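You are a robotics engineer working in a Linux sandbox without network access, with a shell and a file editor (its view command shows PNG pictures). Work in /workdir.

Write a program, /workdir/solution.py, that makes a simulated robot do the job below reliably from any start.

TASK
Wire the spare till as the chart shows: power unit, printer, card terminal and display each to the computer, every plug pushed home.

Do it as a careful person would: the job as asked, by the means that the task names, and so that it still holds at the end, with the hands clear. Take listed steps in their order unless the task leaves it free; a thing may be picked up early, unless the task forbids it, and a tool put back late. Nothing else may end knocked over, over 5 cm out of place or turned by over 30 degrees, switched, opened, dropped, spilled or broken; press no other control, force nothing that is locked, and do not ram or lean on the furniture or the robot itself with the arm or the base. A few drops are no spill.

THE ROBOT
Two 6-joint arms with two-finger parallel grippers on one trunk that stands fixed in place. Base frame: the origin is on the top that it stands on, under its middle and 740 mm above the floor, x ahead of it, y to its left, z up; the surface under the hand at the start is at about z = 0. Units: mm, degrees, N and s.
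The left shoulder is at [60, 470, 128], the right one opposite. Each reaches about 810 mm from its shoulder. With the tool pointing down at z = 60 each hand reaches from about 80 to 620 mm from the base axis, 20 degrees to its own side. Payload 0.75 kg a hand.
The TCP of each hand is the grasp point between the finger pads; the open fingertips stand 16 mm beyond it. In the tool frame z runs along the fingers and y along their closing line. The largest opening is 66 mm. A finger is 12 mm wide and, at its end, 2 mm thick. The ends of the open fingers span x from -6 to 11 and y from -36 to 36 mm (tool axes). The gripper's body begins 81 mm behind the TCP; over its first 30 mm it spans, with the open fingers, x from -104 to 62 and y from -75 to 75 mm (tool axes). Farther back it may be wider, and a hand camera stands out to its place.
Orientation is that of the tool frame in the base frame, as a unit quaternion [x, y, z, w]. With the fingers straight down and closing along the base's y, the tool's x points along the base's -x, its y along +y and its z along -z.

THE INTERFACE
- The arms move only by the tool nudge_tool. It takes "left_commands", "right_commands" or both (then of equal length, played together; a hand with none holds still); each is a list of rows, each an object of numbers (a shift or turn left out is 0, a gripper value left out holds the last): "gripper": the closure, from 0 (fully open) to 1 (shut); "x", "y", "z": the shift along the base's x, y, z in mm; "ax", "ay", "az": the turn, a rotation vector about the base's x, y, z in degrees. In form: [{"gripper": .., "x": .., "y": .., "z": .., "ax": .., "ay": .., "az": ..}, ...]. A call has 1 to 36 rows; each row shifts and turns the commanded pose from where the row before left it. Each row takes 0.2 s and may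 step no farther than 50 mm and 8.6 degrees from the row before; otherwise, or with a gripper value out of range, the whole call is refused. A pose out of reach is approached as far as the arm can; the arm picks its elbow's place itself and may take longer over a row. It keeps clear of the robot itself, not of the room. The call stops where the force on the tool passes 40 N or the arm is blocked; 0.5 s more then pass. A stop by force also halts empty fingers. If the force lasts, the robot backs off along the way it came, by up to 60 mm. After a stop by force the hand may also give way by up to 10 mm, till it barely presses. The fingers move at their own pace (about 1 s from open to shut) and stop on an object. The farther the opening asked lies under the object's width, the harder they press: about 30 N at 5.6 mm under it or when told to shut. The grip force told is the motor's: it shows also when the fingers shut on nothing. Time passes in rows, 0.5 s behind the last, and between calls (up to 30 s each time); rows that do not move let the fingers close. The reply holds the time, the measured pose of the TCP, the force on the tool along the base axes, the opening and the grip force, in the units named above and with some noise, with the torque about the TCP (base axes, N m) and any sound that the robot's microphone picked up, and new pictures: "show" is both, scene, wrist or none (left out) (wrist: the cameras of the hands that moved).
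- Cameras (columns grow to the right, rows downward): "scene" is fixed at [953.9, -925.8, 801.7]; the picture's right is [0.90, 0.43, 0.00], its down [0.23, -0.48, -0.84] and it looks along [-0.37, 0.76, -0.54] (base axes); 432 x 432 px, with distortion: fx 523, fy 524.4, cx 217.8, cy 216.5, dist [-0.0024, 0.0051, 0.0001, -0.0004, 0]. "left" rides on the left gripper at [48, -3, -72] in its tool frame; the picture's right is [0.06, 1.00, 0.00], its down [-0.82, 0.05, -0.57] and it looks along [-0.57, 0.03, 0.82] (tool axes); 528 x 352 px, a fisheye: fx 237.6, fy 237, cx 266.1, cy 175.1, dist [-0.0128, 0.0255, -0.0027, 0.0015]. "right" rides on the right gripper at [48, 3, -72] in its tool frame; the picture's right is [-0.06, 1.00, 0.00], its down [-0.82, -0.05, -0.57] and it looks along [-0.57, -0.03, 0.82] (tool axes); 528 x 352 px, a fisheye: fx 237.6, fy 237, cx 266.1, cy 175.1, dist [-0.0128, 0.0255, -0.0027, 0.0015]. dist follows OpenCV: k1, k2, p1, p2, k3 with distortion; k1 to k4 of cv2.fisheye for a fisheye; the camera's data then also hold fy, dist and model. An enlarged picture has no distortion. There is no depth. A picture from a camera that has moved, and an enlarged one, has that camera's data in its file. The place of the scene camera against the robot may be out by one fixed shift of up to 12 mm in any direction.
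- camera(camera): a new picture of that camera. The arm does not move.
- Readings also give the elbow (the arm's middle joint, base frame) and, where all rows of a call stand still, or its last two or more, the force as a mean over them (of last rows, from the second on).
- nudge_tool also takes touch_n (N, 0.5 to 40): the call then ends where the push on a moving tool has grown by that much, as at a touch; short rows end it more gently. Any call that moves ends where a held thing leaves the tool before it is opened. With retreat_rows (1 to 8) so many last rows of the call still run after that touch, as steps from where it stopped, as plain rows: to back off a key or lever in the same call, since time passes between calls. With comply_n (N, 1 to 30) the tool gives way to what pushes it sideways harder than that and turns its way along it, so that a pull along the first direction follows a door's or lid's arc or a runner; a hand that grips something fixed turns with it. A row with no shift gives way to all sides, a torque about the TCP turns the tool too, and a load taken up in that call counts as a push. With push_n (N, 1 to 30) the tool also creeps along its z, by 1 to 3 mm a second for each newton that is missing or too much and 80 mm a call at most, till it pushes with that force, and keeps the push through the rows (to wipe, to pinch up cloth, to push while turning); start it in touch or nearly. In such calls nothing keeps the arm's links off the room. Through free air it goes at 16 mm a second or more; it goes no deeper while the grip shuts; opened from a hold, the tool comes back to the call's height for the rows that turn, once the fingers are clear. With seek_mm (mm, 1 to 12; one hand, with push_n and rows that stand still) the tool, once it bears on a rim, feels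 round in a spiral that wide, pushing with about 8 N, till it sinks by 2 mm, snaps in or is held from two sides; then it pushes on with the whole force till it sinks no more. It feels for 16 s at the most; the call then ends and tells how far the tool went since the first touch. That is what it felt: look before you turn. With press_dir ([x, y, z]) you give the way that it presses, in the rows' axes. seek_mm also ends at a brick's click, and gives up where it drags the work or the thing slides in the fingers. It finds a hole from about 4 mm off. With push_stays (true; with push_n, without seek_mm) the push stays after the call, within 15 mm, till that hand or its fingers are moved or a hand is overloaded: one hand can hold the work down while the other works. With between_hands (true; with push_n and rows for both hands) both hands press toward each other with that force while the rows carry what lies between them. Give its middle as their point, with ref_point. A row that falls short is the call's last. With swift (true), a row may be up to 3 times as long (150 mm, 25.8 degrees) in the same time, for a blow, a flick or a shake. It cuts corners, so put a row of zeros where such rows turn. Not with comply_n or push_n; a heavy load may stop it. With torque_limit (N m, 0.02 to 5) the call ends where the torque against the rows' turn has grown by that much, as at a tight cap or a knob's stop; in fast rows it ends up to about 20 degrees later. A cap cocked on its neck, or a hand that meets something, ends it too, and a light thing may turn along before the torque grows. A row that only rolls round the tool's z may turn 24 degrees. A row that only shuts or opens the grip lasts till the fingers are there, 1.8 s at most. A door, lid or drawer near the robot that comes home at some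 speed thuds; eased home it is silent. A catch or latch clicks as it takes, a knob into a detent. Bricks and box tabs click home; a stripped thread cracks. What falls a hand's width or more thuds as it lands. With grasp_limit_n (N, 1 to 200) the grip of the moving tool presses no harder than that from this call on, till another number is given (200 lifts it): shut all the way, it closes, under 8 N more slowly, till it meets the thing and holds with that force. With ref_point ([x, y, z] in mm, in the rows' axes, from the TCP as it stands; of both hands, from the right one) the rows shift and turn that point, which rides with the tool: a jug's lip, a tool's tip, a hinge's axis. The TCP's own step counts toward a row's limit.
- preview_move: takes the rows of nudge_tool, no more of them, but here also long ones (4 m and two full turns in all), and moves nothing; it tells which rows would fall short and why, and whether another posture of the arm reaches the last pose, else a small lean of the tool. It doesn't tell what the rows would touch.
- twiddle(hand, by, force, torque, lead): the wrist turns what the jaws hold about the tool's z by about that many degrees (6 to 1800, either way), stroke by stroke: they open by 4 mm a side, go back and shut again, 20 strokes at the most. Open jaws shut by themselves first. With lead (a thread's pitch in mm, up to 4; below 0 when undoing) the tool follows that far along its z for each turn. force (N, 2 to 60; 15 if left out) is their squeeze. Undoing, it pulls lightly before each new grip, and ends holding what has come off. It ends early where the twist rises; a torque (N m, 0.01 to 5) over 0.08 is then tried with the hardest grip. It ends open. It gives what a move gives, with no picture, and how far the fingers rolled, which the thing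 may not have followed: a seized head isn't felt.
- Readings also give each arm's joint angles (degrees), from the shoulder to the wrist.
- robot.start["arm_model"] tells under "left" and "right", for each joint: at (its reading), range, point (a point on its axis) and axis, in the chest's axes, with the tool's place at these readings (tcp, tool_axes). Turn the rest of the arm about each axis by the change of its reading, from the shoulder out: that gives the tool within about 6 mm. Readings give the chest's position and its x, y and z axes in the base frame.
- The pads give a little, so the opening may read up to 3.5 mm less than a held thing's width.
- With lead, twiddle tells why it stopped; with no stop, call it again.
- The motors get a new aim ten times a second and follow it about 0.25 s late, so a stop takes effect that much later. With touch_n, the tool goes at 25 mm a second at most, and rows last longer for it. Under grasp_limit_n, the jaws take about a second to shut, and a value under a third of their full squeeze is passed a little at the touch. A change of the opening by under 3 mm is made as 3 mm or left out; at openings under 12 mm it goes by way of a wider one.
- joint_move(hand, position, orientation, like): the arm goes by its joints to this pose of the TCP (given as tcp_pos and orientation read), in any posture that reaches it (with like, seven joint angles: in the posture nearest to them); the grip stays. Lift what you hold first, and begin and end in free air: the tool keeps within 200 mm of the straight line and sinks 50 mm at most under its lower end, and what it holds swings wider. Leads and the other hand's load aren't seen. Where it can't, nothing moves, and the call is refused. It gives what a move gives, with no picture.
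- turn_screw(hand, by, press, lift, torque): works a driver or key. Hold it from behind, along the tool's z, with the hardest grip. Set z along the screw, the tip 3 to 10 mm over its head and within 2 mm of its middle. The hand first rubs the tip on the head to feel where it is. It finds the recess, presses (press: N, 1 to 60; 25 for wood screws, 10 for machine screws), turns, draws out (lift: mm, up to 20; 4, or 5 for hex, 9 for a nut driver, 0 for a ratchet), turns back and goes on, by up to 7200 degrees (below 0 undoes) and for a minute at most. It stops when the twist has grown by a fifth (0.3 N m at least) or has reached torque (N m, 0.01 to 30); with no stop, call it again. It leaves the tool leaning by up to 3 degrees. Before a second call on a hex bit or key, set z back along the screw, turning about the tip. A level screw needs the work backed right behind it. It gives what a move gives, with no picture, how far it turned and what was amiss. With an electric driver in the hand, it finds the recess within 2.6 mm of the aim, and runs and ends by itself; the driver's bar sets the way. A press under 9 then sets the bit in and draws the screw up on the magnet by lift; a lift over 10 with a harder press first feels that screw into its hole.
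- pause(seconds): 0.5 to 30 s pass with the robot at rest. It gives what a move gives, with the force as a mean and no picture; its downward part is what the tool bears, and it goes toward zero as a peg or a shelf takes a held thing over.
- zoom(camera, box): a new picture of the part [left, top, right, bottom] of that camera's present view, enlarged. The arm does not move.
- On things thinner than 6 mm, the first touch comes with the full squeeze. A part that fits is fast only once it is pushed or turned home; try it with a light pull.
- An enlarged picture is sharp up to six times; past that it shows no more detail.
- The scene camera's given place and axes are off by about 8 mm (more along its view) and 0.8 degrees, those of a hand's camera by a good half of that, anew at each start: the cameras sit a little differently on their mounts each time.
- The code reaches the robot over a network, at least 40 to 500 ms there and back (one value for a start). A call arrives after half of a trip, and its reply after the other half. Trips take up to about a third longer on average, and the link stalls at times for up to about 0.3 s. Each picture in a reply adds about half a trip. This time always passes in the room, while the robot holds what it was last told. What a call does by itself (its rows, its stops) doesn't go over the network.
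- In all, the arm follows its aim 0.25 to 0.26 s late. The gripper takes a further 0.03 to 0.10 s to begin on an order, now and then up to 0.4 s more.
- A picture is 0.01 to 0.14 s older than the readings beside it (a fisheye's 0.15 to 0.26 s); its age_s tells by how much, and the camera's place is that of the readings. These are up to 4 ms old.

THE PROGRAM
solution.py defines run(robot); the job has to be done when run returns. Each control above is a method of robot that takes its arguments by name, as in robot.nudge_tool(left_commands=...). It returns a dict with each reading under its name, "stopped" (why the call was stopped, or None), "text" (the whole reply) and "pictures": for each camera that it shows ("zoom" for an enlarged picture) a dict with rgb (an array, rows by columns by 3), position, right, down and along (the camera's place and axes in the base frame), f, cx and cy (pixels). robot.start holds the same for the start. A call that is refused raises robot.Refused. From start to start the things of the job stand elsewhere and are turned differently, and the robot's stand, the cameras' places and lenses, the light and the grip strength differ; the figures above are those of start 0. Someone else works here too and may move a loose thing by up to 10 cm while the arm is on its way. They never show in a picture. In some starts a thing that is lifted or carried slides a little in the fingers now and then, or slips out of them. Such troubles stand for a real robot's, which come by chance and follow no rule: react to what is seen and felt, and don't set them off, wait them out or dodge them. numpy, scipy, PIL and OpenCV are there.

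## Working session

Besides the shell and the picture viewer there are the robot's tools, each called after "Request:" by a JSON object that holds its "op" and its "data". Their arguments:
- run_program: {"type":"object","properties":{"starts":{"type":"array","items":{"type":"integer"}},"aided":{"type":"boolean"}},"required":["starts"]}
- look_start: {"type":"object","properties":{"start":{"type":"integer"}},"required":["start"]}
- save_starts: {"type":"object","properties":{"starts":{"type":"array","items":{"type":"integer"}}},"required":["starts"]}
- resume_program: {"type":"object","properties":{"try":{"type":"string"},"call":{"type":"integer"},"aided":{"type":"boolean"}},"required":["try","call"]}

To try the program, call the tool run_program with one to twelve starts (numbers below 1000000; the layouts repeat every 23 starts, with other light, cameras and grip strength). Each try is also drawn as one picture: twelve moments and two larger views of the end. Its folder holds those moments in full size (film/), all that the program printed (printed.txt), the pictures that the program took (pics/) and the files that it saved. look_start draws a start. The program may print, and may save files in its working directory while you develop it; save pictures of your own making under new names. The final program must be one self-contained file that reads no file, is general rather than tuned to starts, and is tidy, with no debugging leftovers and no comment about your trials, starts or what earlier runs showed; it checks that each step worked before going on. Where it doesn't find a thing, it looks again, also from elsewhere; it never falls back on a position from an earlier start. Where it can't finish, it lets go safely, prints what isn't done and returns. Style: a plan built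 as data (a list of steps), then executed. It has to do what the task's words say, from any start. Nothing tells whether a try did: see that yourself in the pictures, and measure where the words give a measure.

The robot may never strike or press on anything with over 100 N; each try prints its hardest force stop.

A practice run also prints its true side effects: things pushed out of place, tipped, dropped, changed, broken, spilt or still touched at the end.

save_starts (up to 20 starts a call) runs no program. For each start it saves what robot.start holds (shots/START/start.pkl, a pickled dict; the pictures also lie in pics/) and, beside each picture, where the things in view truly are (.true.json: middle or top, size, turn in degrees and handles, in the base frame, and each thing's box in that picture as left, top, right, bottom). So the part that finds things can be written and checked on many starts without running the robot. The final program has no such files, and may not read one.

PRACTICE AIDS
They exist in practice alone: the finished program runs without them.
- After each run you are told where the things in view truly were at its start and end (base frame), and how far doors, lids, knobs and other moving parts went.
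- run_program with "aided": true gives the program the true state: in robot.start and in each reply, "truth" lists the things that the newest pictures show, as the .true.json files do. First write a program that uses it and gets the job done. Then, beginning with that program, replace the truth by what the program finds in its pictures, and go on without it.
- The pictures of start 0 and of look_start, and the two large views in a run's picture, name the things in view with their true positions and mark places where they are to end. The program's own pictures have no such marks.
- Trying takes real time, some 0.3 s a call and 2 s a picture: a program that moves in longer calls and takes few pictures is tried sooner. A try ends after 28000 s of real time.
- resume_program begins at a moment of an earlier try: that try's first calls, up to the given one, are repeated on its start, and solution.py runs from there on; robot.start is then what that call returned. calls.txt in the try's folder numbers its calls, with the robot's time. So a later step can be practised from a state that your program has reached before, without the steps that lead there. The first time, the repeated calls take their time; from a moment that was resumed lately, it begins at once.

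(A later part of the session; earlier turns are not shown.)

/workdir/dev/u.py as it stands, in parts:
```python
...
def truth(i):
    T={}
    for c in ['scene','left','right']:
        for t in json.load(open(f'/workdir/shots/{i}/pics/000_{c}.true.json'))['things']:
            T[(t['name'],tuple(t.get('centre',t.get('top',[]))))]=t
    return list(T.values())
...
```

```bash
cd /workdir/dev; cat src/f_job.py
```

```text
# -------------------------------------------------------------------------------------------- skills

CHART_ASIDE = flat(122, 0, 0, 0)  # between the shoulders, where it leaves both arms the most room


class Fitter:
    """Does the steps of the plan."""

    def __init__(self, robot):
        self.rig = Rig(robot)
        self.bench = Bench(self.rig)
        self.chart_home = None
        self.dice = np.random.default_rng(0)

    # Getting about

    def travel(self, arm, tool, pace=28):
        """Goes up as far as needed, across, and down to a pose. The other arm makes way first."""
        for other in self.rig.arms:
            if other is not arm and length(tool[:3, 3] - tool_at(arm.side, arm.rest)[:3, 3]) > 1:
                self.park(other)
        boxes, ends = self.bench.obstacles(), np.array([arm.pose, tool])
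        ways = []
        for level in min(ends[:, 2, 3]) + np.r_[0:260:15]:
            up, over = joints_for(arm.side, shift(z=np.maximum(level - ends[:, 2, 3], 0)) @ ends)
            room = arm_clearance(boxes, arm.side, np.r_[[up], arm.course(up, over, 12)], arm.gap).min()
            ways.append((min(room, 16) - level / 200, up, over))
            if room > 16:
                break
        _, up, over = max(ways, key=lambda way: way[0])
        here = arm.joints
        for stop in (up, over, joints_for(arm.side, tool)):
            if np.abs(stop - here).max() > 0.3:
                self.rig.follow({arm: arm.course(arm.joints, stop, pace)}, 0)
            here = stop

    def park(self, *arms):
        for arm in arms:
            if np.abs(arm.joints - arm.rest).max() > 12:
                self.travel(arm, tool_at(arm.side, arm.rest), 36)
                self.rig.fix_aim(arm)

    def vantage(self, arm, target):
        """Takes the hand to a place in front of the row from which its camera sees a point."""
        x, y, z, lean = options((100, 130, 160), range(-480, 481, 20), (105, 135), (0, -15, -30))
        places = apply(self.bench.row, np.stack([x, y, z], 1))
        sight = target - places
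        heading, far = np.degrees(np.arctan2(sight[:, 1], sight[:, 0])), length(sight[:, :2])
        tools = shift(*places.T) @ pointing_down(heading, lean)
        joints = joints_for(arm.side, tools)
        cost = (shortfall(arm.reach_room(tools), 15) + shortfall(arm.joint_room(joints) - 4, 8)
                + shortfall(arm_clearance(self.bench.obstacles(), arm.side, joints, FULL_GAP) - 15, 30)
                + np.abs(far - 120) / 200 + np.abs(lean) / 150)
        self.travel(arm, tools[cost.argmin()])
        self.rig.play({arm: [arm.aim]})

    # Finding things

    def find_row(self):
        rig, bench = self.rig, self.bench
        for arm in rig.arms:
            rig.fix_aim(arm)
        rig.follow({arm: np.linspace(arm.joints, arm.rest, 17)[1:] for arm in rig.arms})
        view = rig.scene_view(lattice((-80, 680), (-520, 520), (0, 330)))
        labels = {colour: find_labels(view, colour) for colour in COLOURS}
        row, members = find_series(labels, SOCKET_PITCH, 9)
        if row is None:
            raise Trouble("the computer's sockets are not in sight")
        bench.row = bench.first_row = row
        bench.note_labels(None, view, labels, 20)
        bench.calibrate()
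        self.find_chart(view)
        bench.hide_devices(view, 5)
        rays = {c: [bench.scene_ray(plug[:3, 3]) for plug in find_plugs(view, c, bench.in_front)[:2]] for c in COLOURS}
        for arm in rig.arms:
            self.calibrate_arm(arm, rays)
            view.pose, view.hidden[:] = rig.scene_pose, 0
            self.find_chart(view)
        self.park(*rig.arms)

    def calibrate_arm(self, arm, rays):
        rig, bench = self.rig, self.bench
        side = np.sign(apply(inverse(bench.row), shoulder(arm.side))[1])
        for number, target in enumerate(([0, 250 * side, 50], [0, 60 * side, 50], [130, 30 * side, 0])):
            self.vantage(arm, apply(bench.row, target))
            if number == 2:
                shots = []
                for gap in (13, 36, FULL_GAP):
                    rig.open([arm], gap)
                    shots.append((rig.hand_view(arm, FINGER_BOX), arm.gap))
                arm.mount = fit_mount(arm.mount, shots)
            view = rig.hand_view(arm, WIDE_BOX)
            bench.note_labels(arm, view, {c: find_labels(view, c, yaw_of(bench.row) + 180) for c in COLOURS}, 60)
            bench.calibrate()
            view.pose = arm.pose @ arm.mount
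            bench.hide_devices(view, 8)
            for colour in COLOURS:
                for plug, ray in product(find_plugs(view, colour, bench.in_front), rays[colour]):
                    if length(np.cross(apply(inverse(rig.scene_pose), plug[:3, 3]), ray)) < 12:
                        bench.note(arm, view, fit_plug(view, colour, plug, (8, 8, 8, 2, 2, 5))[0][:3, 3], ray)
            bench.calibrate()

    def find_chart(self, view=None):
        if view is None:
            view = self.rig.scene_view(apply(self.bench.chart, lattice((-110, 110), (-290, 290), (290, 330))))
        chart, members = find_series({colour: find_tags(view, colour) for colour in COLOURS}, TAG_PITCH, 12)
        if len(members) >= 3:
            self.bench.chart = chart @ shift(-3)
        return len(members) >= 3

    # The chart

    def set_chart_aside(self):
        bench = self.bench
        if bench.chart is None:
            return
        middle = apply(bench.row, [25, 0, 0])[0]
        rooms = [[arm_clearance([(chart, np.array([8, CHART_HALF, CHART_TOP]))], side,
                                joints_for(side, shift(middle, -20 * sign, 50) @ pointing_down(0)), 0)
                  for side, sign in SIDES.items()] for chart in (bench.chart, CHART_ASIDE)]
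        if min(rooms[0]) < min(10, *rooms[1]):
            self.chart_home = self.carry_chart(CHART_ASIDE)

    def put_chart_back(self):
        if self.chart_home is not None:
            self.carry_chart(self.chart_home)

    def chart_grip(self, arm, places):
        """A grip on the chart's top edge that the arm reaches at all these places."""
        y, lean = options(range(110, 191, 20), range(0, 66, 5))
        sign = SIDES[arm.side]
        grips = shift(0, sign * y, CHART_TOP - 8 - lean / 6) @ pointing_down(-90 * sign, -lean)
        tools = np.array([shift(z=z) @ place @ grips for place in places for z in (0, 50)])
        wrists = length(wrist_of(arm.side, tools)[..., :2])
        cost = (shortfall(arm.reach_room(tools), 30) + shortfall(arm.joint_room(joints_for(arm.side, tools)), 12)
                + shortfall(wrists - 60, 80)).max(0) + np.abs(y - 160) / 200 + np.abs(lean - 30) / 200
        return grips[cost.argmin()]

    def carry_chart(self, goal):
        """Lifts the chart a little with both hands and stands it at the goal. Tells where it stood."""
        rig, bench = self.rig, self.bench
        self.park(*rig.arms)
        self.find_chart()
        start = bench.chart
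        grips = {arm: self.chart_grip(arm, (start, goal)) for arm in rig.arms}

        def move(a, b, pace):
            step = step_between(a, b)
            t = np.linspace(0, 1, int(max(length(step[:3]), 3 * abs(step[5])) / pace) + 2)[1:]
            places = shift(*np.outer(step[:3], t)) @ a @ turn(Z, step[5] * t)
            rig.follow({arm: joints_for(arm.side, places @ grip) for arm, grip in grips.items()})

        def swing(postures):
            rig.follow({arm: np.linspace(arm.joints, posture, 15)[1:] for arm, posture in postures.items()})

        clear, lifted = shift(z=50), shift(z=16)
        rig.open(rig.arms, FULL_GAP)
        above = {arm: joints_for(arm.side, clear @ start @ grip) for arm, grip in grips.items()}
        swing({arm: np.r_[arm.rest[0], joints[1:]] for arm, joints in above.items()})
        swing(above)
        move(clear @ start, start, 8)
        rig.open(rig.arms, 0)
        move(start, lifted @ start, 4)
        move(lifted @ start, lifted @ goal, 10)
        move(lifted @ goal, goal, 3)
        rig.open(rig.arms, FULL_GAP)
        move(goal, clear @ goal, 10)
        swing({arm: np.r_[arm.rest[0], arm.joints[1:]] for arm in rig.arms})
        swing({arm: arm.rest for arm in rig.arms})
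        bench.chart = goal
        self.find_chart()
        return start

    # Plugs

    def pick(self, arm, colour, plug, grip):
        """Takes a plug off the table, guided by the hand's camera. Gives the tool's pose in the plug's frame."""
        rig, bench = self.rig, self.bench
        rig.open([arm], jaw_gap(colour, grip))
        self.travel(arm, shift(z=HOVER) @ gripping(colour, plug, grip))
        rig.play({arm: [arm.aim]}, 0)
        view = rig.hand_view(arm, arm.box_round(plug[:3, 3], 65))
        bench.hide_devices(view, 12)
        near = find_plugs(view, colour, lambda points: length(points - plug[:3, 3]) < 30)
        if not near or abs(wrap(yaw_of(near[0]) - yaw_of(plug))) > 25:
            raise Trouble("the plug is not where it was seen")
        seen = refine_plug(view, colour, near[0], (5, 5, 5, 4, 4, 4))[0]
        ray = bench.scene_ray(plug[:3, 3])
        bench.note(arm, view, seen[:3, 3], ray)
        plug = flat(*seen[:3, 3], yaw_of(seen))

        def target():
            lying = flat(*plug[:2, 3], LYING_Z, yaw_of(plug))
            return shift(z=plug[2, 3] - LYING_Z) @ gripping(colour, lying, grip)

        rig.glide(arm, shift(z=15) @ target())
        view = rig.hand_view(arm, arm.box_round(plug[:3, 3], 36))
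        seen, share, _ = refine_plug(view, colour, seen, (4, 4, 4, 3, 3, 3))
        if share < 0.4:
            raise Trouble("the plug is not between the fingers")
        plug = flat(*seen[:3, 3], yaw_of(seen))
        rig.settle(arm, target(), PAD, (1, 1.5, 1, 3, 2, 3))
        rig.open([arm], 0)
        if abs(arm.gap + 1.3 - 2 * BODY[colour][1]) > 1.6:
            raise Trouble(f"the jaws shut to {arm.gap} mm, which is not the plug's width")
        hold = hold_of(colour, grip)
        rig.glide(arm, shift(z=HOVER) @ arm.pose)
        return self.see_hold(arm, colour, hold, (5, 1, 4, 1, 8, 1))

    def see_hold(self, arm, colour, hold, spread):
        plug = arm.pose @ inverse(hold)
        view = self.rig.hand_view(arm, arm.box_round(apply(plug, [2, 0, 0]), 30))
        plug, share, _ = refine_plug(view, colour, plug, spread)
        if share < 0.4 or arm.gap < 8:
            raise Trouble("the plug is not in the fingers")
        return inverse(plug) @ arm.pose

    def set_down(self, arm, colour, tool):
        self.travel(arm, shift(z=HOVER) @ tool, 16)
        self.rig.glide(arm, shift(z=1) @ tool, 8)
        self.release(arm)

    def release(self, arm):
        self.rig.open([arm], arm.gap + 12)
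        self.rig.glide(arm, shift(z=HOVER) @ arm.pose)

    def see_socket(self, arm, socket, pose, hold, search, spread):
        view = self.rig.hand_view(arm, arm.box_round(apply(pose, [0, 0, 10]), 26 + search))
        view.hidden |= view.cover([apply(arm.pose @ inverse(hold), corners) for corners in
                                   (CORNERS * BODY[socket.colour], plug_solids(socket.colour)[2][0])], 5)
        pose, share = fit_socket(view, socket.colour, pose, search, spread)
        if share < 0.45:
            raise Trouble("the socket cannot be made out")
        self.bench.note(arm, view, apply(pose, [0, 0, LABEL_UP]), socket)
        return pose

    def plug_in(self, arm, socket, hold):
        rig, bench, colour = self.rig, self.bench, socket.colour
        pose, deep = bench.socket_pose(socket), TIP[colour][0]

        def tool(depth):
            pitches = turn(Y, np.arange(0, 15, 0.25))
            tools = pose @ shift(depth) @ pitches @ best_entry(bench, arm, socket, hold)[1] @ inverse(tip())
            return tools[np.minimum(arm.reach_room(tools), 1.5).argmax()]

        def tip():
            return inverse(hold) @ tip_of(colour)

        self.travel(arm, shift(z=15) @ tool(-24), 16)
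        for depth, search, spread in ((-23, 12, (8, 8, 8, .3, .3, .3)), (-16, 4, (3, 3, 3, .1, .1, .1)), (-10, 3, (2, 2, 2, .05, .05, .05))):
            rig.glide(arm, tool(depth), 5)
            if depth < -15:
                hold = self.see_hold(arm, colour, hold, (2, .5, 2, .5, 4, .5))
            pose = self.see_socket(arm, socket, pose, hold, search, spread)
        for depth in (-6, -3, -1, -9, -6, -3, -1, -9, -5, -2):
            rig.glide(arm, tool(depth), 5)
            miss = untwist(inverse(pose) @ arm.pose @ tip())
            DBG("near", miss)
            if miss[0] > -4.5 and np.abs(miss[1:3]).max() < 0.6:
                break
        force, trim, drag, rig.sounds = 0, np.zeros(3), arm.force, ""
        depth = 1
        for _ in range(20):
            goal = tool(depth + 2) if depth < 3 else shift(*pose[:3, 0] * 1.5) @ arm.pose
            stopped = rig.press(arm, goal, tip(), force * pose[:3, 0] + trim)
            before, depth = depth, (inverse(pose) @ arm.pose @ tip())[0, 3]
            DBG("push", force, untwist(inverse(pose) @ arm.pose @ tip()), (drag - arm.force) @ pose[:3, :3], rig.sounds)
            if stopped or force >= 30 or (depth < 2 and force >= 9) or (rig.sounds and depth - before < 0.5):
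                break
            trim += 0.6 * np.clip(force * pose[:3, 0] - (drag - arm.force), -6, 6) * (force > 0)
            if depth - before < 1.2:
                force += 3 if depth < 3 else 5
        rig.press(arm, arm.pose, tip(), np.zeros(3))
        rig.hand_view(arm, arm.box_round(apply(pose, [-5, 0, 10]), 34))
        if depth < deep - 4:
            rig.glide(arm, tool(-20), 4)
            raise Trouble("the plug did not go in")
        bench.filled.add(socket)
        self.release(arm)

    def let_go(self):
        """Lays down whatever a hand holds, and lifts the hand clear."""
        for arm in self.rig.arms:
            if arm.pose[2, 3] < 150:
                if arm.squeeze > 5 and arm.gap > 2:
                    self.rig.glide(arm, above_table(shift(z=-200) @ arm.pose, arm.gap + 12, 4), 8)
                self.release(arm)

    def connect(self, socket):
        bench, colour, troubles = self.bench, socket.colour, 0
        for _ in range(8):
            try:
                self.park(*self.rig.arms)
                bench.calibrate()
                bench.survey([colour])
                router = Router(bench, socket, lambda count: 0.2 * min(troubles, 3) * self.dice.random(count))
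                move = router.next_move()
                if move is None:
                    raise Trouble("no plug within reach")
                arm, plug, grip = move
                hold = self.pick(arm, colour, plug, grip)
                cost, _, roll = best_entry(bench, arm, socket, hold)
                if grip.heading == 0 and grip.along == REAR and cost < 4 and abs(roll - arm.joints[5]) < 200:
                    return self.plug_in(arm, socket, hold)
                self.set_down(arm, colour, router.set_downs(arm, hold, arm.joints[5], router.spot_costs(plug))[1])
            except Trouble as trouble:
                print(f"{colour} lead, {socket.device}: {trouble}")
                troubles += 1
                self.let_go()
                if troubles > 2:
                    break
        raise Trouble("the plug is not in")


# ---------------------------------------------------------------------------------------------- plan

def make_plan():
    """The steps, each as what it achieves, a skill and its arguments."""
    return [("find the devices", Fitter.find_row, ()),
            ("stand the chart clear of the arms", Fitter.set_chart_aside, ()),
            *[(f"plug the {colour} lead into the {device}", Fitter.connect, (Socket(colour, device),))
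              for colour in ("red", "blue", "green", "yellow") for device in (DEVICES[colour], "computer")],
            ("put the chart back", Fitter.put_chart_back, ())]


def run(robot):
    fitter = Fitter(robot)
    for purpose, skill, arguments in make_plan():
        try:
            skill(fitter, *arguments)
        except Trouble as trouble:
            print(f"Not done: {purpose} ({trouble})")
    fitter.park(*fitter.rig.arms)
```

```bash
cd /workdir/dev; cat mk.sh dbg.py hooks.py d.py tops.py s.py g.sh ed.py u.py; ls ../runs | tail -12; nproc
```

```text
#!/bin/bash
# usage: mk.sh 'steps=4' | mk.sh "resume=('020_start0',123),only=True"
cd /workdir/dev; cat src/*.py > main.py; python -c "import main" || exit 1
cat > /workdir/solution.py <<F
import sys; sys.path.insert(0,'/workdir/dev')
import dbg
def run(robot): dbg.run(robot,$1)
F
"""dev wrapper: logging, checkpoints"""
import sys,os,pickle,time,traceback,glob,json,numpy as np,cv2
import main as M
np.set_printoptions(precision=1,suppress=True,linewidth=200)
class Proxy:
    def __init__(s,robot,n=0): s._r=robot; s.start=robot.start; s.Refused=robot.Refused; s.n=n; s.last=robot.start; s.truth=None
    def __getattr__(s,name):
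        f=getattr(s._r,name)
        def g(**k):
            try: r=f(**k)
            except s.Refused as e: log('REFUSED',name,str(e)[:200]); raise
            s.n+=1
            if 'clock' in r: s.last=r
            if r.get('truth') and r.get('pictures'): s.truth=r['truth']
            if r.get('stopped') or r.get('heard'): log('  !',r.get('stopped') or '',r.get('heard',''))
            return r
        return g
P=None; F=None; OUT=None; LAG=[]; STEP=0
def fmt(a):
    if isinstance(a,np.ndarray) and a.shape==(4,4): return str(np.r_[a[:3,3],M.Rotation.from_matrix(a[:3,:3]).as_euler('xyz',degrees=True)])
    if isinstance(a,M.Arm): return a.side
    if isinstance(a,(float,np.floating)): return '%.2f'%a
    if isinstance(a,(list,tuple)): return '('+' '.join(map(fmt,a))+')'
    return str(a)
def log(*a):
    OUT.write('%d t%.0f '%(P.n,P.last.get('clock',0))+' '.join(' '.join(map(fmt,a)).split())+'\n'); OUT.flush()
M.DBG=log; M.print=lambda *a:log('PRINT',*a)
def hook(obj,name,before=None,after=None):
    f=getattr(obj,name)
    def g(*a,**k):
        if before: before(*a,**k)
        r=f(*a,**k)
        if after: after(r,*a,**k)
        return r
    g.__name__=name; setattr(obj,name,g)
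def saveview(v,name):
    cv2.imwrite(f'w{P.n:04d}_{name}.jpg',np.clip(v.img,0,255).astype(np.uint8)[...,::-1],[cv2.IMWRITE_JPEG_QUALITY,96,cv2.IMWRITE_JPEG_SAMPLING_FACTOR,cv2.IMWRITE_JPEG_SAMPLING_FACTOR_444])
    VIEWS[P.n]=dict(name=name,focal=v.focal,centre=v.centre,pose=v.pose,jpg=open(f'w{P.n:04d}_{name}.jpg','rb').read(),hidden=cv2.imencode('.png',v.hidden)[1]); os.remove(f'w{P.n:04d}_{name}.jpg')
VIEWS={}; CK={}
def checkpoint(what,*args):
    r=F.rig.robot; F.rig.robot=None
    CK[P.n]=pickle.dumps((F,STEP,what,args)); F.rig.robot=r; log('CK',what)
def truth(c):
    return [np.r_[t['centre'],M.wrap(t['yaw']+90),t.get('tilt',0)] for t in (P.truth or []) if t['name']==c+' plug']
def holdfmt(h):
    p=M.apply(h,M.PAD[:3,3]); return np.r_[p,np.degrees(np.arctan2(-h[0,2],-h[2,2])),np.degrees(h[1,2]),np.degrees(h[1,0])]
def note(kind):
    def after(r,view,*a,**k):
        if P.n in VIEWS: VIEWS[P.n].setdefault('fits',[]).append((kind,a,r))
    return after
hook(M.Rig,'hand_view',after=lambda v,rig,arm,box:(saveview(v,arm.side),VIEWS[P.n].update(tool=arm.pose,gap=arm.gap)))
hook(M.Rig,'scene_view',after=lambda v,*a:saveview(v,'scene'))
hook(M.Rig,'follow',before=lambda rig,c,*a:LAG.append({arm.side:[arm.reading] for arm in c}),after=lambda r,rig,c,*a:[LAG[-1][arm.side].extend([arm.reading,arm.aim,np.array(c[arm])[-2:]-arm.offsets,arm.lag.copy(),P.n]) for arm in c])
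hook(M,'refine_plug',after=note('plug')); hook(M,'fit_socket',after=note('socket'))
exec(open('/workdir/dev/hooks.py').read())
def run(robot,resume=None,steps=None,only=False):
    global P,F,OUT,STEP
    OUT=open('log.txt','w'); P=Proxy(robot); t0=time.time(); c0=time.process_time(); plan=M.make_plan(); first=0
    try:
        if resume:
            d,n=resume; F,STEP,what,args=pickle.loads(pickle.load(open(glob.glob(f'/workdir/runs/{d}/data.pkl')[0],'rb'))['ck'][n]); P.n=n; F.rig.robot=P; first=STEP
            if what!='step':
                try: getattr(F,what)(*args); first+=1
                except M.Trouble as t: log('PRINT trouble',t); F.let_go()
        else: F=M.Fitter(P)
        for STEP in range(first,0 if only else steps or len(plan)):
            purpose,skill,args=plan[STEP][:3]; log('== STEP',STEP,purpose); checkpoint('step')
            try: skill(F,*args)
            except M.Trouble as t: log('PRINT Not done',purpose,t); print('ND',STEP,t)
        if not only: F.park(*F.rig.arms); F.rig.scene_view(M.apply(F.bench.row,M.lattice((0,270),(-430,430),(0,40))))
    except Exception: log(traceback.format_exc()); print(traceback.format_exc()[-300:])
    log('END real %.0f cpu %.0f'%(time.time()-t0,time.process_time()-c0))
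    pickle.dump(dict(views=VIEWS,ck=CK,lag=LAG),open('data.pkl','wb'))
hook(M,'refine_plug',after=lambda r,*a:log('  plugfit',r))
hook(M,'fit_socket',after=lambda r,*a:log('  socketfit',r))
hook(M,'fit_mount',after=lambda r,m,s:log('  mount',M.untwist(M.inverse(m)@r)))
hook(M.Bench,'calibrate',after=lambda r,b:log('  cal',len(b.sightings),b.errors[:18],np.r_[b.row[:2,3],M.yaw_of(b.row)],np.array([y for s,y in b.along.items() if s.device!='computer'])))
hook(M.Bench,'survey',after=lambda r,b,cs:log('  survey',[[np.r_[p[:2,3],M.yaw_of(p)] for p in b.plugs[c]] for c in cs]))
hook(M.Fitter,'find_chart',after=lambda r,f,*a:log('  chart',r,f.bench.chart))
hook(M.Fitter,'pick',before=lambda f,arm,c,p,g:log('PICK',arm,c,np.r_[p[:2,3],M.yaw_of(p)],np.array(g)))
hook(M.Fitter,'see_hold',after=lambda r,f,arm,c,*a:log('  hold',holdfmt(r),'gap',arm.gap,truth(c)))
hook(M.Fitter,'set_down',before=lambda f,arm,c,t:log('PUT',arm,t))
hook(M.Fitter,'plug_in',before=lambda f,arm,s,h:(log('PLUG',arm,s),checkpoint('plug_in',arm,s,h)))
hook(M.Fitter,'release',before=lambda f,arm:log('  release',[truth(c) for c in M.COLOURS if 2<=STEP<10 and c==M.COLOURS[STEP//2-1]]))
import sys,glob,pickle,cv2,numpy as np
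import main as M
from main import *
from u import grid
np.set_printoptions(precision=2,suppress=True,linewidth=200)
M.DBG=print
def data(run): return pickle.load(open(sorted(glob.glob(f'/workdir/runs/{run}/data.pkl'))[-1],'rb'))
def view(d):
    v=View(dict(rgb=cv2.imdecode(np.frombuffer(d['jpg'],np.uint8),1)[...,::-1],f=d['focal'],cx=d['centre'][0]+.5,cy=d['centre'][1]+.5),1,d['pose']); v.hidden=cv2.imdecode(d['hidden'],0); return v
def state(D,n): return pickle.loads(D['ck'][max(k for k in D['ck'] if k<=n)])[0]
def rgb(v,g=.8): return np.ascontiguousarray((255*(np.clip(v.img,0,255)/255)**g).astype(np.uint8))
def dots(im,uv,col=(255,0,255)):
    for p in uv: cv2.circle(im,tuple(np.clip(p,-1e4,1e4).round().astype(int)),1,col,-1)
def top(v,row,y=430,k=1.25):
    yy,xx=np.meshgrid(np.arange(-y,y,k),np.arange(-60,270,k))
    return np.ascontiguousarray(sample(v.img,v.project(apply(row,np.stack([xx,yy,0*xx+3],-1))),0).clip(0,255).astype(np.uint8))
def pic(D,n):
    d=D['views'][n]; v=view(d); im=rgb(v)
    for kind,a,r in d.get('fits',[]):
        if kind=='plug': dots(im,v.project(apply(r[0],plug_outline(a[0],(inverse(r[0])@v.pose)[:3,3],3)[0])))
        else: dots(im,v.project(apply(r[0],np.r_[rim_outline(a[0])[0],LABEL_OUTLINE[0]])),(0,255,255))
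    if d['name']=='scene': im=cv2.resize(im,(528,528),interpolation=cv2.INTER_AREA)
    cv2.putText(im,str(n),(5,30),0,1,(255,0,255),2); return im
if __name__=='__main__':
    # d.py RUN cols scale calls... | d.py RUN cols scale scene [from to]
    ims=[]
    for run in sorted(glob.glob('/workdir/runs/'+sys.argv[1])):
      D=data(run.split('/')[-1]); a=sys.argv[4:]
      if a[0] in ('scene','last'):
        row=state(D,1e9).bench.row; lo,hi=map(int,a[1:]) if a[1:] else (0,1e9)
        N=[n for n,d in D['views'].items() if d['name']=='scene' and lo<=n<=hi]
        for n in N[-1:] if a[0]=='last' else N:
                im=top(view(D['views'][n]),row); cv2.putText(im,run.split('start')[1]+':'+str(n),(5,30),0,1,(255,0,255),2)
                if (im.max(2)>0).mean()>.5: ims.append(im)
      else:
        for x in a:
            lo,hi=map(int,(x.split('-')*2)[:2]); ims+=[pic(D,n) for n in D['views'] if lo<=n<=hi and (lo==hi or D['views'][n]['name']!='scene')]
    grid(ims,int(sys.argv[2]),'/workdir/v/a.png',float(sys.argv[3]))
from d import *
ims=[]
for a in sys.argv[3:]:
    run,ns=a.split(':'); D=data(run.replace('_','_start')); row=state(D,1e9).bench.row; N=[n for n,d in D['views'].items() if d['name']=='scene' and cv2.imdecode(d['hidden'],0).mean()<.8]
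    for x in ns.split(','):
        lo,hi=map(int,(x.split('-')*2)[:2])
        for n in ([min(N,key=lambda n:abs(n-lo))] if lo==hi else [n for n in N if lo<=n<=hi]):
            im=top(view(D['views'][n]),row); cv2.putText(im,run.split('_')[1]+':'+str(n),(5,250),0,1,(255,0,255),2); ims.append(im)
grid(ims,int(sys.argv[1]),'../v/a.png',float(sys.argv[2]))
import sys,glob,re
for d in sorted(glob.glob('/workdir/runs/'+sys.argv[1]),key=lambda d:(d.split('_start')[0],int(d.split('start')[1]))):
    o=''
    for l in open(d+'/log.txt'):
        w=l.split()
        if len(w)<3: continue
        if w[2]=='==': o+=' |%s:'%w[4]
        elif w[2]=='PICK': o+=w[3][0]
        elif w[2]=='DRAG': o+='D'
        elif w[2]=='PLUG': o+='I'
        elif w[2]=='push': f=w[3]; o+=('*'+f if 'snap' in l and '*' not in o.split('I')[-1] else '')
        elif w[2]=='!' and 'stopped' in l: o+='B' if 'blocked' in l else 'F' if 'force' in l else 'S'
        elif w[2]=='PRINT': o+='(%s %s)'%(w[0],'ND' if 'Not done' in l else l.split(': ',1)[-1].strip().replace('the ','')[:26])
        elif w[2].startswith('Traceback'): o+=' CRASH '+l[-200:]
        elif w[2]=='END': o+=' '+' '.join(w[:2]+w[4:5]+w[6:])
    print(d.split('start')[1],o.replace(' |0: |1: ',' '))
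#!/bin/bash
# g.sh run from to pattern
awk -v a=$2 -v b=$3 '$1+0>=a && $1+0<=b' /workdir/runs/$1/log.txt | grep -E "${4:-.}" | sed -E 's/ t[0-9]+ / /; s/\[ /[/g; s/ \]/]/g; s/\. / /g' | cut -c1-${5:-150}
import re
def sub(f,old,new):
    p='/workdir/dev/src/'+f+'.py'; s=open(p).read(); assert s.count(old)==1,(f,s.count(old),old[:60]); open(p,'w').write(s.replace(old,new))
def redef(f,name,new):
    "replace a whole def (method or function)"
    p='/workdir/dev/src/'+f+'.py'; L=open(p).read().split('\n'); I=[i for i,l in enumerate(L) if re.match(r'(    )?def '+re.escape(name)+r'[(,)]',l)]; assert len(I)==1,(name,I); i=I[0]
    ind=len(L[i])-len(L[i].lstrip()); j=i+1
    while j<len(L) and (not L[j].strip() or len(L[j])-len(L[j].lstrip())>ind): j+=1
    k=j
    while not L[k-1].strip(): k-=1
    L[i:(k if new.strip() else j)]=new.strip('\n').split('\n') if new.strip() else []; open(p,'w').write('\n'.join(L))
import pickle,json,cv2,numpy as np
from scipy.spatial.transform import Rotation as Rot
np.set_printoptions(precision=2,suppress=True,linewidth=170)
def start(i): return pickle.load(open(f'/workdir/shots/{i}/start.pkl','rb'))
def truth(i):
    T={}
    for c in ['scene','left','right']:
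        for t in json.load(open(f'/workdir/shots/{i}/pics/000_{c}.true.json'))['things']:
            T[(t['name'],tuple(t.get('centre',t.get('top',[]))))]=t
    return list(T.values())
def ray(p,u,v):
    d=np.array([(u-p['cx'])/p['f'],(v-p['cy'])/p.get('fy',p['f']),1.0])
    return np.array([p['right'],p['down'],p['along']]).T@d
def hit(p,u,v,ax,val):
    d=ray(p,u,v); return p['position']+d*(val-p['position'][ax])/d[ax]
def grid(ims,n,fn,s=1):
    h=max(i.shape[0] for i in ims); w=max(i.shape[1] for i in ims)
    ims=[cv2.copyMakeBorder(np.ascontiguousarray(i),0,h-i.shape[0],0,w-i.shape[1],cv2.BORDER_CONSTANT) for i in ims]
    while len(ims)%n: ims.append(np.zeros_like(ims[0]))
    g=np.vstack([np.hstack(ims[r:r+n]) for r in range(0,len(ims),n)])
    if s!=1: g=cv2.resize(g,None,fx=s,fy=s,interpolation=cv2.INTER_AREA if s<1 else cv2.INTER_CUBIC)
    cv2.imwrite(fn,g[:,:,::-1])
def mosaic(tiles):
    f=tiles[0]['f']; B=np.array([[-t['cx']/t['f'],-t['cy']/t['f'],(t['rgb'].shape[1]-t['cx'])/t['f'],(t['rgb'].shape[0]-t['cy'])/t['f']] for t in tiles])*f
    lo=np.floor(B[:,:2].min(0)); w,h=np.ceil(B[:,2:].max(0)-lo).astype(int); M=np.zeros((h,w,3),np.uint8)
    for t,b in zip(tiles,B):
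        x0,y0=np.floor(b[:2]-lo).astype(int); x1,y1=np.ceil(b[2:]-lo).astype(int); k=t['f']/f
        A=np.array([[k,0,(x0+lo[0]+.5)*k+t['cx']-.5],[0,k,(y0+lo[1]+.5)*k+t['cy']-.5]])
        M[y0:y1,x0:x1]=cv2.warpAffine(t['rgb'],A,(x1-x0,y1-y0),flags=cv2.INTER_LINEAR|cv2.WARP_INVERSE_MAP,borderMode=cv2.BORDER_REPLICATE)
    return {**tiles[0],'rgb':M,'cx':-lo[0],'cy':-lo[1]}
def yawof(T): return np.degrees(np.arctan2(T[1,0],T[0,0]))
018_start15
018_start3
018_start7
019_start13
020_start0
021_start0
022_start0
022_start16
022_start19
022_start2
022_start3
022_start7
2
```

View /workdir/start0/pics/000_scene.png

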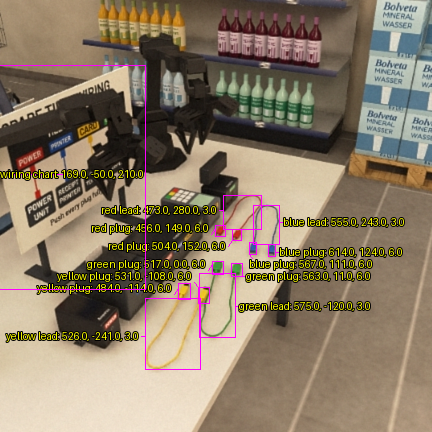

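```bash
cd /workdir/dev; python s.py '022*'; cat lay.py; python lay.py 2>&1 | cut -c1-260 | head -40
```

```text
0  |2:lrrrI |3:rrIB*28 |4:rrI*16 |5:rrrrrrrr(534 ND) |6:rlI*16 |7:rlI*13 |8:llI*23 |9:rF(765 stopped in row 8 (right ha)rF(784 stopped in row 8 (right ha)rF(803 stopped in row 7 (right ha)(805 ND) |10: 834 t1160 1302 152
2  |2:r(81 plug is not where it was s)r(98 plug is not where it was s)r(114 plug is not where it was s)(116 ND) |3:r(130 plug is not where it was s)r(146 plug is not where it was s)r(163 plug is not where it was s)(165 ND) |4:lrrI*31 |5:rrIB |6:rlllllll(552 ND) |7:llllllllI(765 plug did not go in)(768 ND) |8:rlI*21 |9:r(879 plug is not in fingers)rI*18 |10: 972 t1491 1593 179
3  |2:rr(111 plug is not where it was s)rrI*23 |3:r(234 neither hand reaches socke)(243 neither hand reaches socke)(252 neither hand reaches socke)(252 ND) |4:r(290 no plug within reach)(299 no plug within reach)(308 no plug within reach)(308 ND) |5:(317 no plug within reach)(326 no plug within reach)(335 no plug within reach)(335 ND) |6:rlllllll(544 ND) |7:rrIB |8:rlllI*15 |9:r(774 plug is not in fingers)rF(804 stopped in row 7 (right ha)rrrIB |10: 941 t1099 1426 182
7  |2:rrrrrrrr(274 ND) |3:rrrrrrrI*20 |4:(483 no plug within reach)(491 no plug within reach)(499 no plug within reach)(499 ND) |5:(507 no plug within reach)(515 no plug within reach)(523 no plug within reach)(523 ND) |6:rllI*16 |7:lIB*21 |8:rlllllll(882 ND) |9:rF(901 stopped in row 2 (right ha)rrrrrrr(1094 ND) |10:S(1106 ND)S CRASH f(*a,**k) File "/workdir/dev/main.py", line 754, in follow raise Trouble(stopped) main.Trouble: stopped in row 10 (left hand): the held thing left the tool; the commanded pose is now the measured one
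 1108 t1704 1826 244
16  |2:rrI |3:rrIB |4:lrI*28F |5:lrI*9 |6:r(400 plug is not in fingers)rlI*16 |7:rlllllll(706 jaws shut to 22.0 mm, whic)(709 ND) |8:r(725 plug is not where it was s)r(743 plug is not where it was s)r(761 plug is not where it was s)(763 ND) |9:r(780 plug is not where it was s)r(798 plug is not where it was s)r(816 plug is not where it was s)(818 ND) |10: 850 t1162 1454 193
19  |2:rIF |3:rI*26 |4:rrI*13 |5:rIF |6:rlI*22 |7:rrI(444 plug did not go in)rI*24B |8:rF(521 stopped in row 10 (right h)F(525 stopped in row 3 (right ha)rlllll(687 ND) |9:rrrrrI*20 |10: 874 t1168 1410 167
from u import *
from scipy.optimize import least_squares
HUE={'red':(170,8),'yellow':(17,32),'green':(45,80),'blue':(100,120)}
def blobs(rgb,c):
    big=cv2.resize(rgb,None,fx=3,fy=3,interpolation=cv2.INTER_CUBIC)
    h,s,v=cv2.split(cv2.cvtColor(big,cv2.COLOR_RGB2HSV))
    a,b=HUE[c]; m=((h>=a)&(h<=b)) if a<b else ((h>=a)|(h<=b))
    ch=big.max(2).astype(int)-big.min(2)
    m&=(s>(130 if c=='yellow' else 70))&(ch>30)
    m=cv2.morphologyEx(m.astype(np.uint8),cv2.MORPH_CLOSE,np.ones((5,5)))
    m=cv2.morphologyEx(m,cv2.MORPH_OPEN,cv2.getStructuringElement(cv2.MORPH_ELLIPSE,(6,6)))
    n,l,st,cen=cv2.connectedComponentsWithStats(m)
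    out=[]
    for i in range(1,n):
        if st[i,4]<40: continue
        ring=cv2.dilate((l==i).astype(np.uint8),np.ones((15,15)))-cv2.dilate((l==i).astype(np.uint8),np.ones((7,7)))
        out.append(((cen[i]+.5)/3-.5,st[i,4]/9,np.median(v[ring>0])))
    return out
for i in range(23):
    p=start(i)['pictures']['scene']; T=truth(i)
    res=[]
    for c in HUE:
        for uv,a,bg in blobs(p['rgb'],c):
            P=hit(p,*uv,2,52)
            if bg<110 and abs(P[1])<600 and (350<P[0]<460 if i!=9 else 150<P[0]<250): res.append((int(P[1]),int(P[0]),c[0]))
    ch=[t for t in T if 'chart' in t['name']][0]
    a=np.radians(ch['yaw']); d=np.array([np.cos(a),np.sin(a)])*215; c=np.array(ch['centre'][:2])
    e1=c-d-[60,-470]; e2=c+d-[60,470]
    print(i,' '.join(f'{c}({x},{y})' for y,x,c in sorted(res)),'| R d%.0f a%.0f  L d%.0f a%.0f'%(np.hypot(*e1),np.degrees(np.arctan2(e1[1],e1[0])),np.hypot(*e2),-np.degrees(np.arctan2(e2[1],e2[0]))))
0 r(416,-312) r(414,-80) y(413,24) y(412,176) | R d226 a65  L d330 a68
1 r(430,-367) b(430,-268) b(429,-248) b(429,-233) r(430,-135) y(430,-37) | R d349 a74  L d194 a65
2 r(403,-382) r(404,-143) y(405,-35) g(405,25) g(405,35) y(405,123) g(405,249) | R d138 a56  L d405 a78
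3 r(429,-445) b(429,-310) y(444,-207) r(425,-203) b(428,-143) y(426,-97) g(426,-57) g(426,-34) y(425,62) g(424,184) | R d100 a50  L d473 a70
4 r(412,-350) r(410,-106) y(407,-1) | R d200 a68  L d330 a80
5 r(436,-361) r(434,-121) y(433,-32) g(434,25) g(434,37) y(433,129) g(432,258) | R d141 a49  L d429 a71
6 r(350,-355) b(352,-239) r(354,-133) y(356,-21) y(355,1) | R d157 a49  L d397 a82
7 r(417,-157) r(418,-130) | R d184 a40  L d403 a77
8 r(418,-359) r(420,-126) y(421,-20) g(422,31) y(424,137) g(425,256) | R d246 a74  L d286 a73
9 g(175,-368) g(175,-143) g(175,-131) y(178,-73) r(177,25) r(178,243) r(180,269) | R d833 a61  L d767 a57
10 r(426,-128) y(426,-22) y(424,130) g(423,254) g(424,268) | R d164 a52  L d397 a73
11 r(425,-364) r(425,-126) y(425,-20) y(423,134) g(423,270) | R d349 a72  L d193 a69
12 r(367,-363) r(371,-124) y(373,-17) g(374,39) g(378,273) | R d294 a77  L d259 a61
13 r(384,-351) r(390,-132) y(392,-25) g(394,18) g(394,36) g(400,257) g(401,270) | R d136 a34  L d441 a81
14 r(396,-304) r(400,-66) y(402,40) | R d183 a65  L d358 a74
15 r(443,-396) r(441,-161) y(440,-57) | R d126 a34  L d453 a76
16 r(353,-289) r(352,-44) y(351,61) g(350,126) y(351,223) | R d275 a72  L d259 a74
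17 r(435,-356) r(435,-332) r(435,-126) | R d330 a78  L d270 a48
18 r(386,-328) r(386,-84) y(383,21) g(386,88) | R d153 a49  L d402 a80
19 r(417,-465) r(416,-231) y(415,-127) y(415,22) | R d266 a56  L d313 a69
20 r(421,-412) b(428,-311) b(429,-288) r(417,-180) b(424,-127) y(417,-76) g(426,-39) g(415,-15) y(414,78) g(411,199) | R d214 a132  L d545 a70
21 r(379,-368) | R d317 a58  L d279 a60
22 r(428,-347) r(426,-112) y(425,-9) | R d196 a49  L d371 a79
```

```bash
cd /workdir/dev; python tops.py 3 0.75 022_0:0-1200
```

```text
(no output)
```

View /workdir/v/a.png

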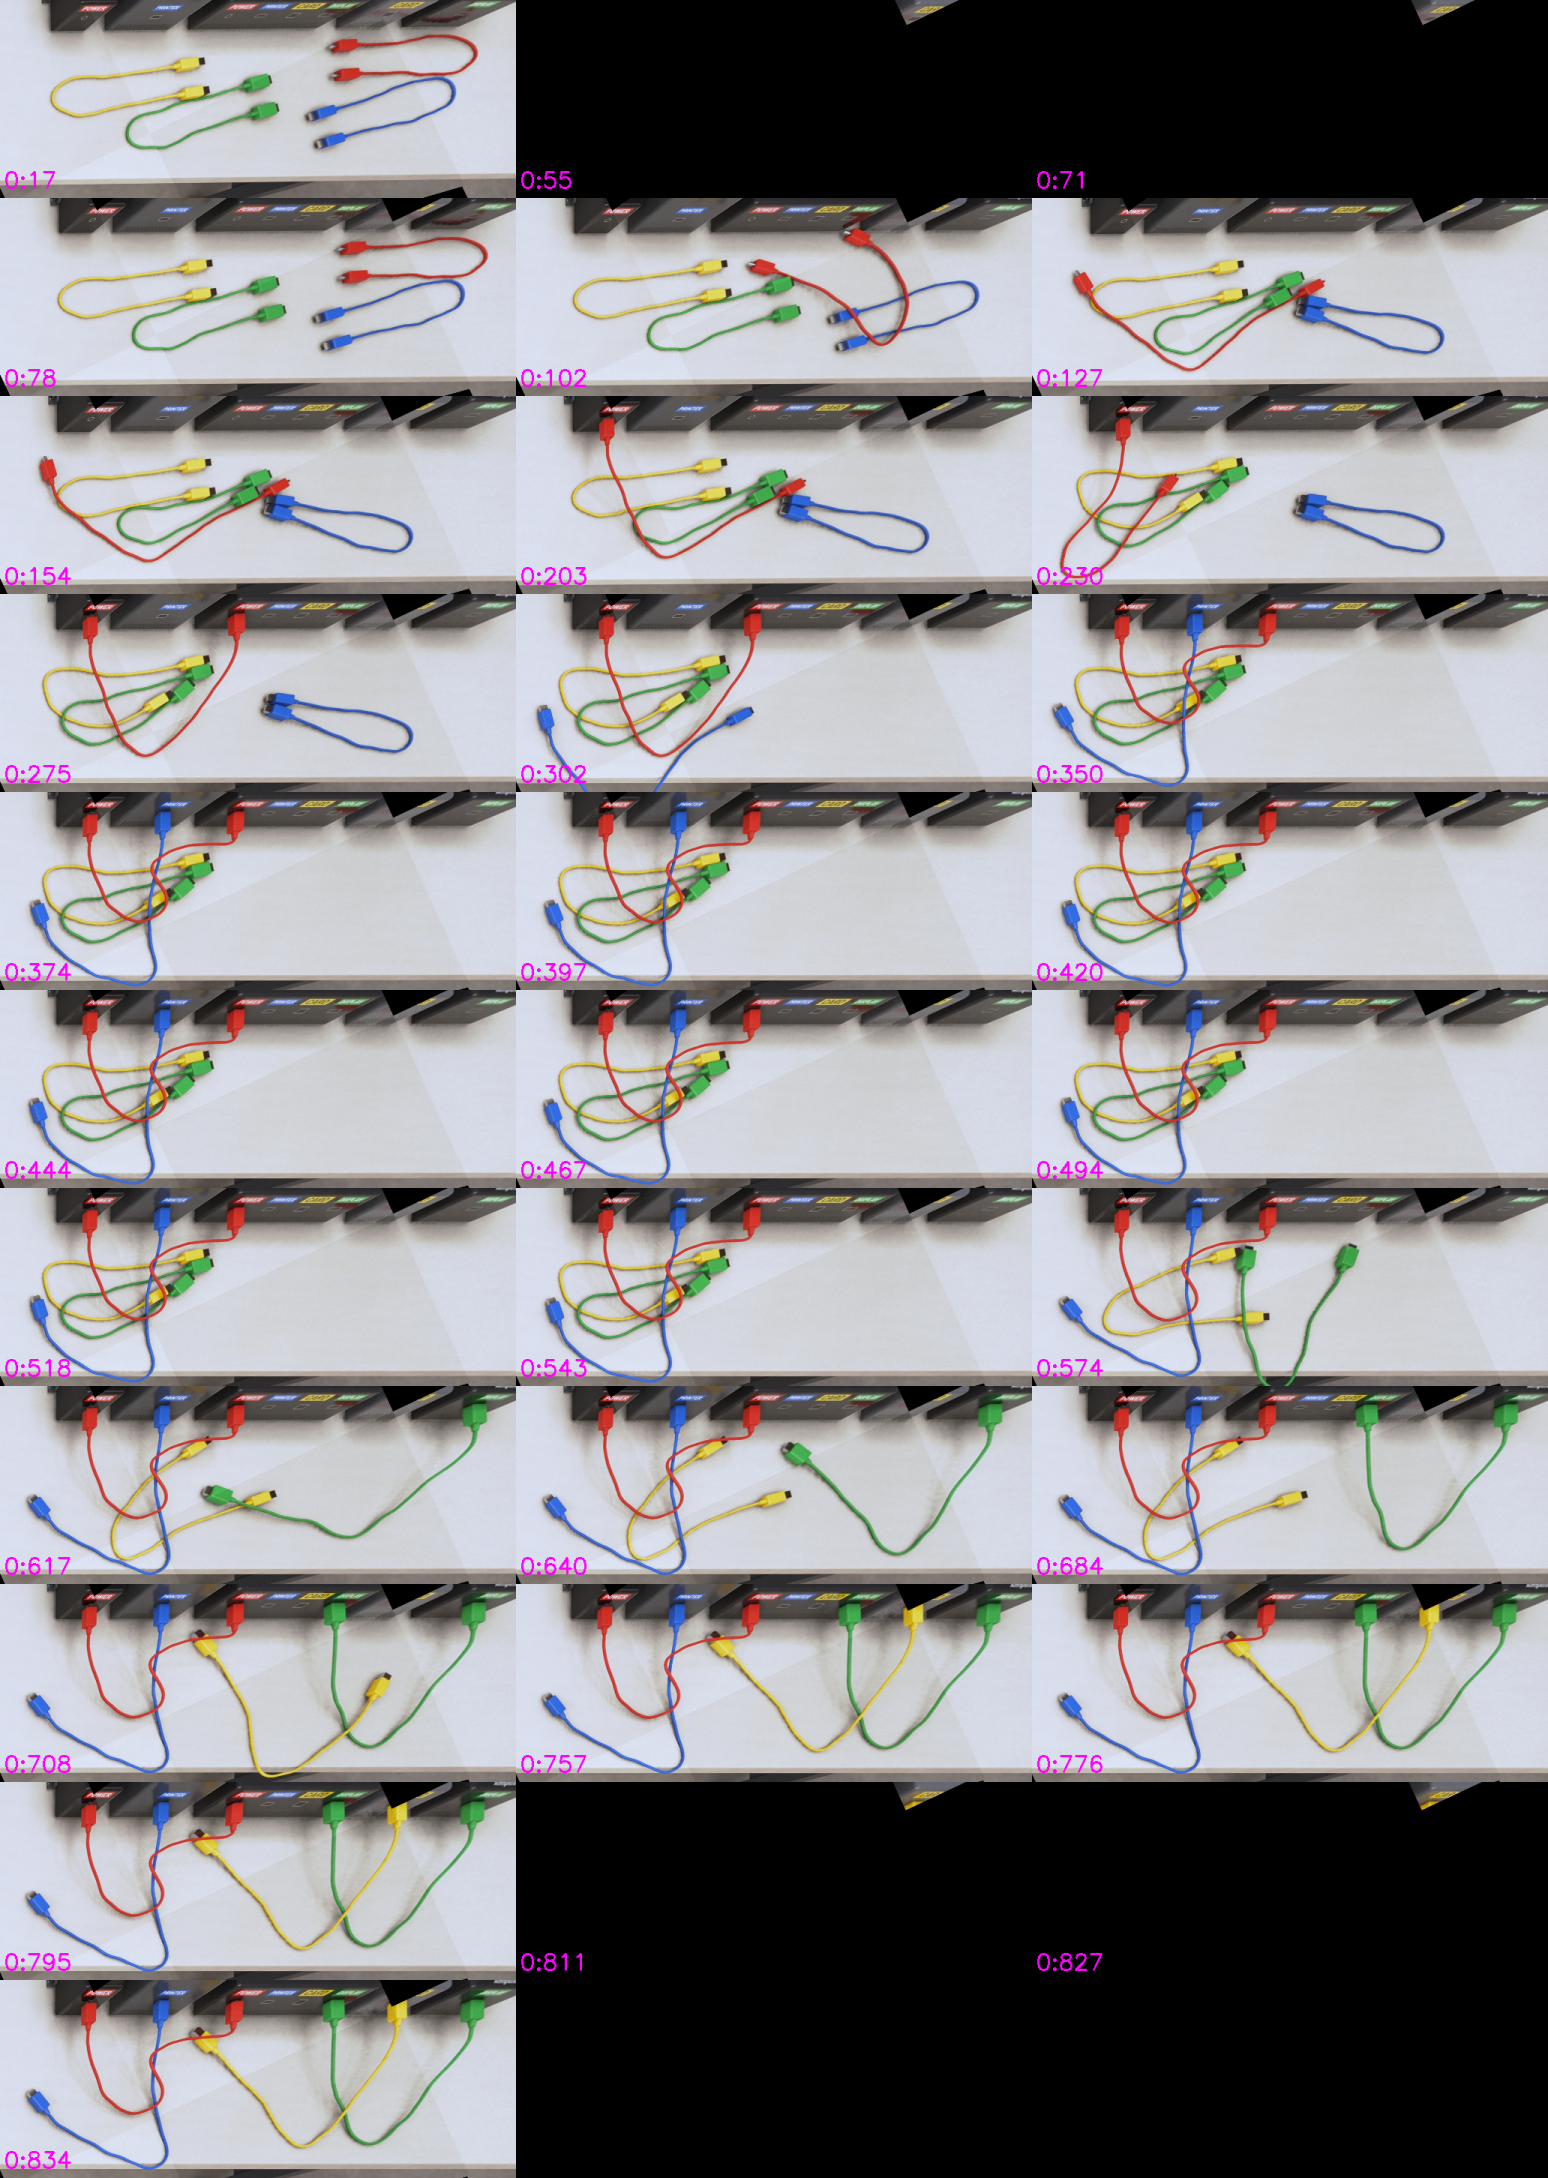

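```bash
cd /workdir/dev; python -c "import mujoco" ; python -c "import numba"; which gcc g++ cc; cat > lay2.py <<'E'
from u import *
for i in range(23):
    T=truth(i); o=''
    for c in ('red','blue','yellow','green'):
        P=sorted({tuple(t['centre'][:2])+(int((t['yaw']+90)%360),) for t in T if t['name']==c+' plug'})
        o+=' '+c[0].upper()+' '.join('%d,%d/%d'%p for p in P)
    print(i,o)
print({t['name'] for i in range(23) for t in truth(i)})
E
python lay2.py; ls ../shots | wc -l
```

```text
0  R456,149/273 504,152/273 B567,111/286 614,124/286 Y484,-114/98 531,-108/98 G517,0/103 563,11/103
1  R475,82/303 515,109/303 B572,-1/248 617,-18/248 Y483,-219/110 526,-197/110 G579,-215/85 626,-220/83
2  R478,34/249 523,16/248 B584,84/290 639,128/287 Y474,-88/60 515,-111/60 G562,-184/84 610,-189/84
3  R468,-105/297 511,-83/297 B578,33/271 626,34/271 Y452,-205/90 499,-207/85 G578,-198/71 619,-219/64
4  R474,100/290 519,116/290 B578,-28/291 623,-11/291 Y493,-184/61 535,-208/61 G588,-177/92 636,-176/92
5  R464,109/272 512,111/272 B571,36/270 619,35/270 Y459,-174/65 502,-194/65 G514,-55/109 559,-39/109
6  R430,97/265 478,93/265 B410,-2/298 452,21/298 Y408,-142/104 454,-131/105 G402,-221/90 470,-242/89
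7  R470,47/259 517,38/259 B579,125/253 625,111/253 Y483,-168/82 531,-175/82 G574,-58/74 620,-71/74
8  R479,113/234 518,92/241 B582,74/254 629,61/257 Y495,-194/106 541,-181/106 G537,-58/74 583,-71/74
9  R91,-107/90 139,-107/90 B5,-104/90 53,-104/90 Y105,108/247 150,89/247 G-31,113/275 17,117/275
10  R499,-58/276 547,-52/276 B582,110/278 630,116/278 Y440,-205/105 487,-193/105 G579,-218/113 623,-199/113
11  R488,-14/266 536,-18/266 B587,62/258 634,52/258 Y489,-188/74 535,-201/74 G593,-154/92 641,-152/92
12  R486,50/285 532,62/285 B579,49/269 627,49/269 Y494,-186/74 541,-199/74 G497,-53/107 543,-38/107
13  R487,-59/304 526,-32/304 B553,71/242 595,48/242 Y468,-155/104 516,-146/103 G573,-250/78 621,-235/83
14  R470,100/297 513,122/297 B559,154/283 606,165/283 Y494,-14/55 533,-41/55 G559,-118/95 607,-114/95
15  R476,-6/275 523,-2/275 B588,15/268 636,13/268 Y461,-209/60 503,-233/60 G475,-104/113 519,-85/113
16  R430,44/247 474,25/247 B499,176/264 547,171/264 Y411,-88/90 459,-87/90 G514,-49/90 562,-49/90
17  R487,16/286 533,29/286 B587,81/241 629,58/241 Y477,-188/100 526,-181/93 G583,-137/57 622,-165/56
18  R501,-33/285 552,-36/281 B554,34/299 596,58/300 Y456,-145/70 501,-161/70 G592,-129/89 640,-130/89
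19  R483,-129/271 531,-128/271 B596,-154/267 644,-156/267 Y479,-238/75 525,-250/75 G563,-325/97 611,-319/97
20  R463,5/288 508,20/288 B470,-100/261 518,-108/261 Y463,-215/65 507,-236/65 G575,-193/106 621,-180/106
21  R478,218/246 522,198/246 B586,60/250 631,44/250 Y456,-27/85 503,-31/85 G594,-62/90 642,-62/90
22  R461,-9/279 509,-1/279 B569,26/273 617,28/273 Y476,-188/65 520,-208/65 G566,-110/87 614,-113/87
{'blue plug', 'red plug', 'wiring chart', 'green plug', 'yellow lead', 'blue lead', 'green lead', 'yellow plug', 'red lead'}
23Traceback (most recent call last):
  File "<string>", line 1, in <module>
    import numba
ModuleNotFoundError: No module named 'numba'
which: no gcc in (/usr/local/sbin:/usr/local/bin:/usr/sbin:/usr/bin:/sbin:/bin)
which: no g++ in (/usr/local/sbin:/usr/local/bin:/usr/sbin:/usr/bin:/sbin:/bin)
which: no cc in (/usr/local/sbin:/usr/local/bin:/usr/sbin:/usr/bin:/sbin:/bin)
```

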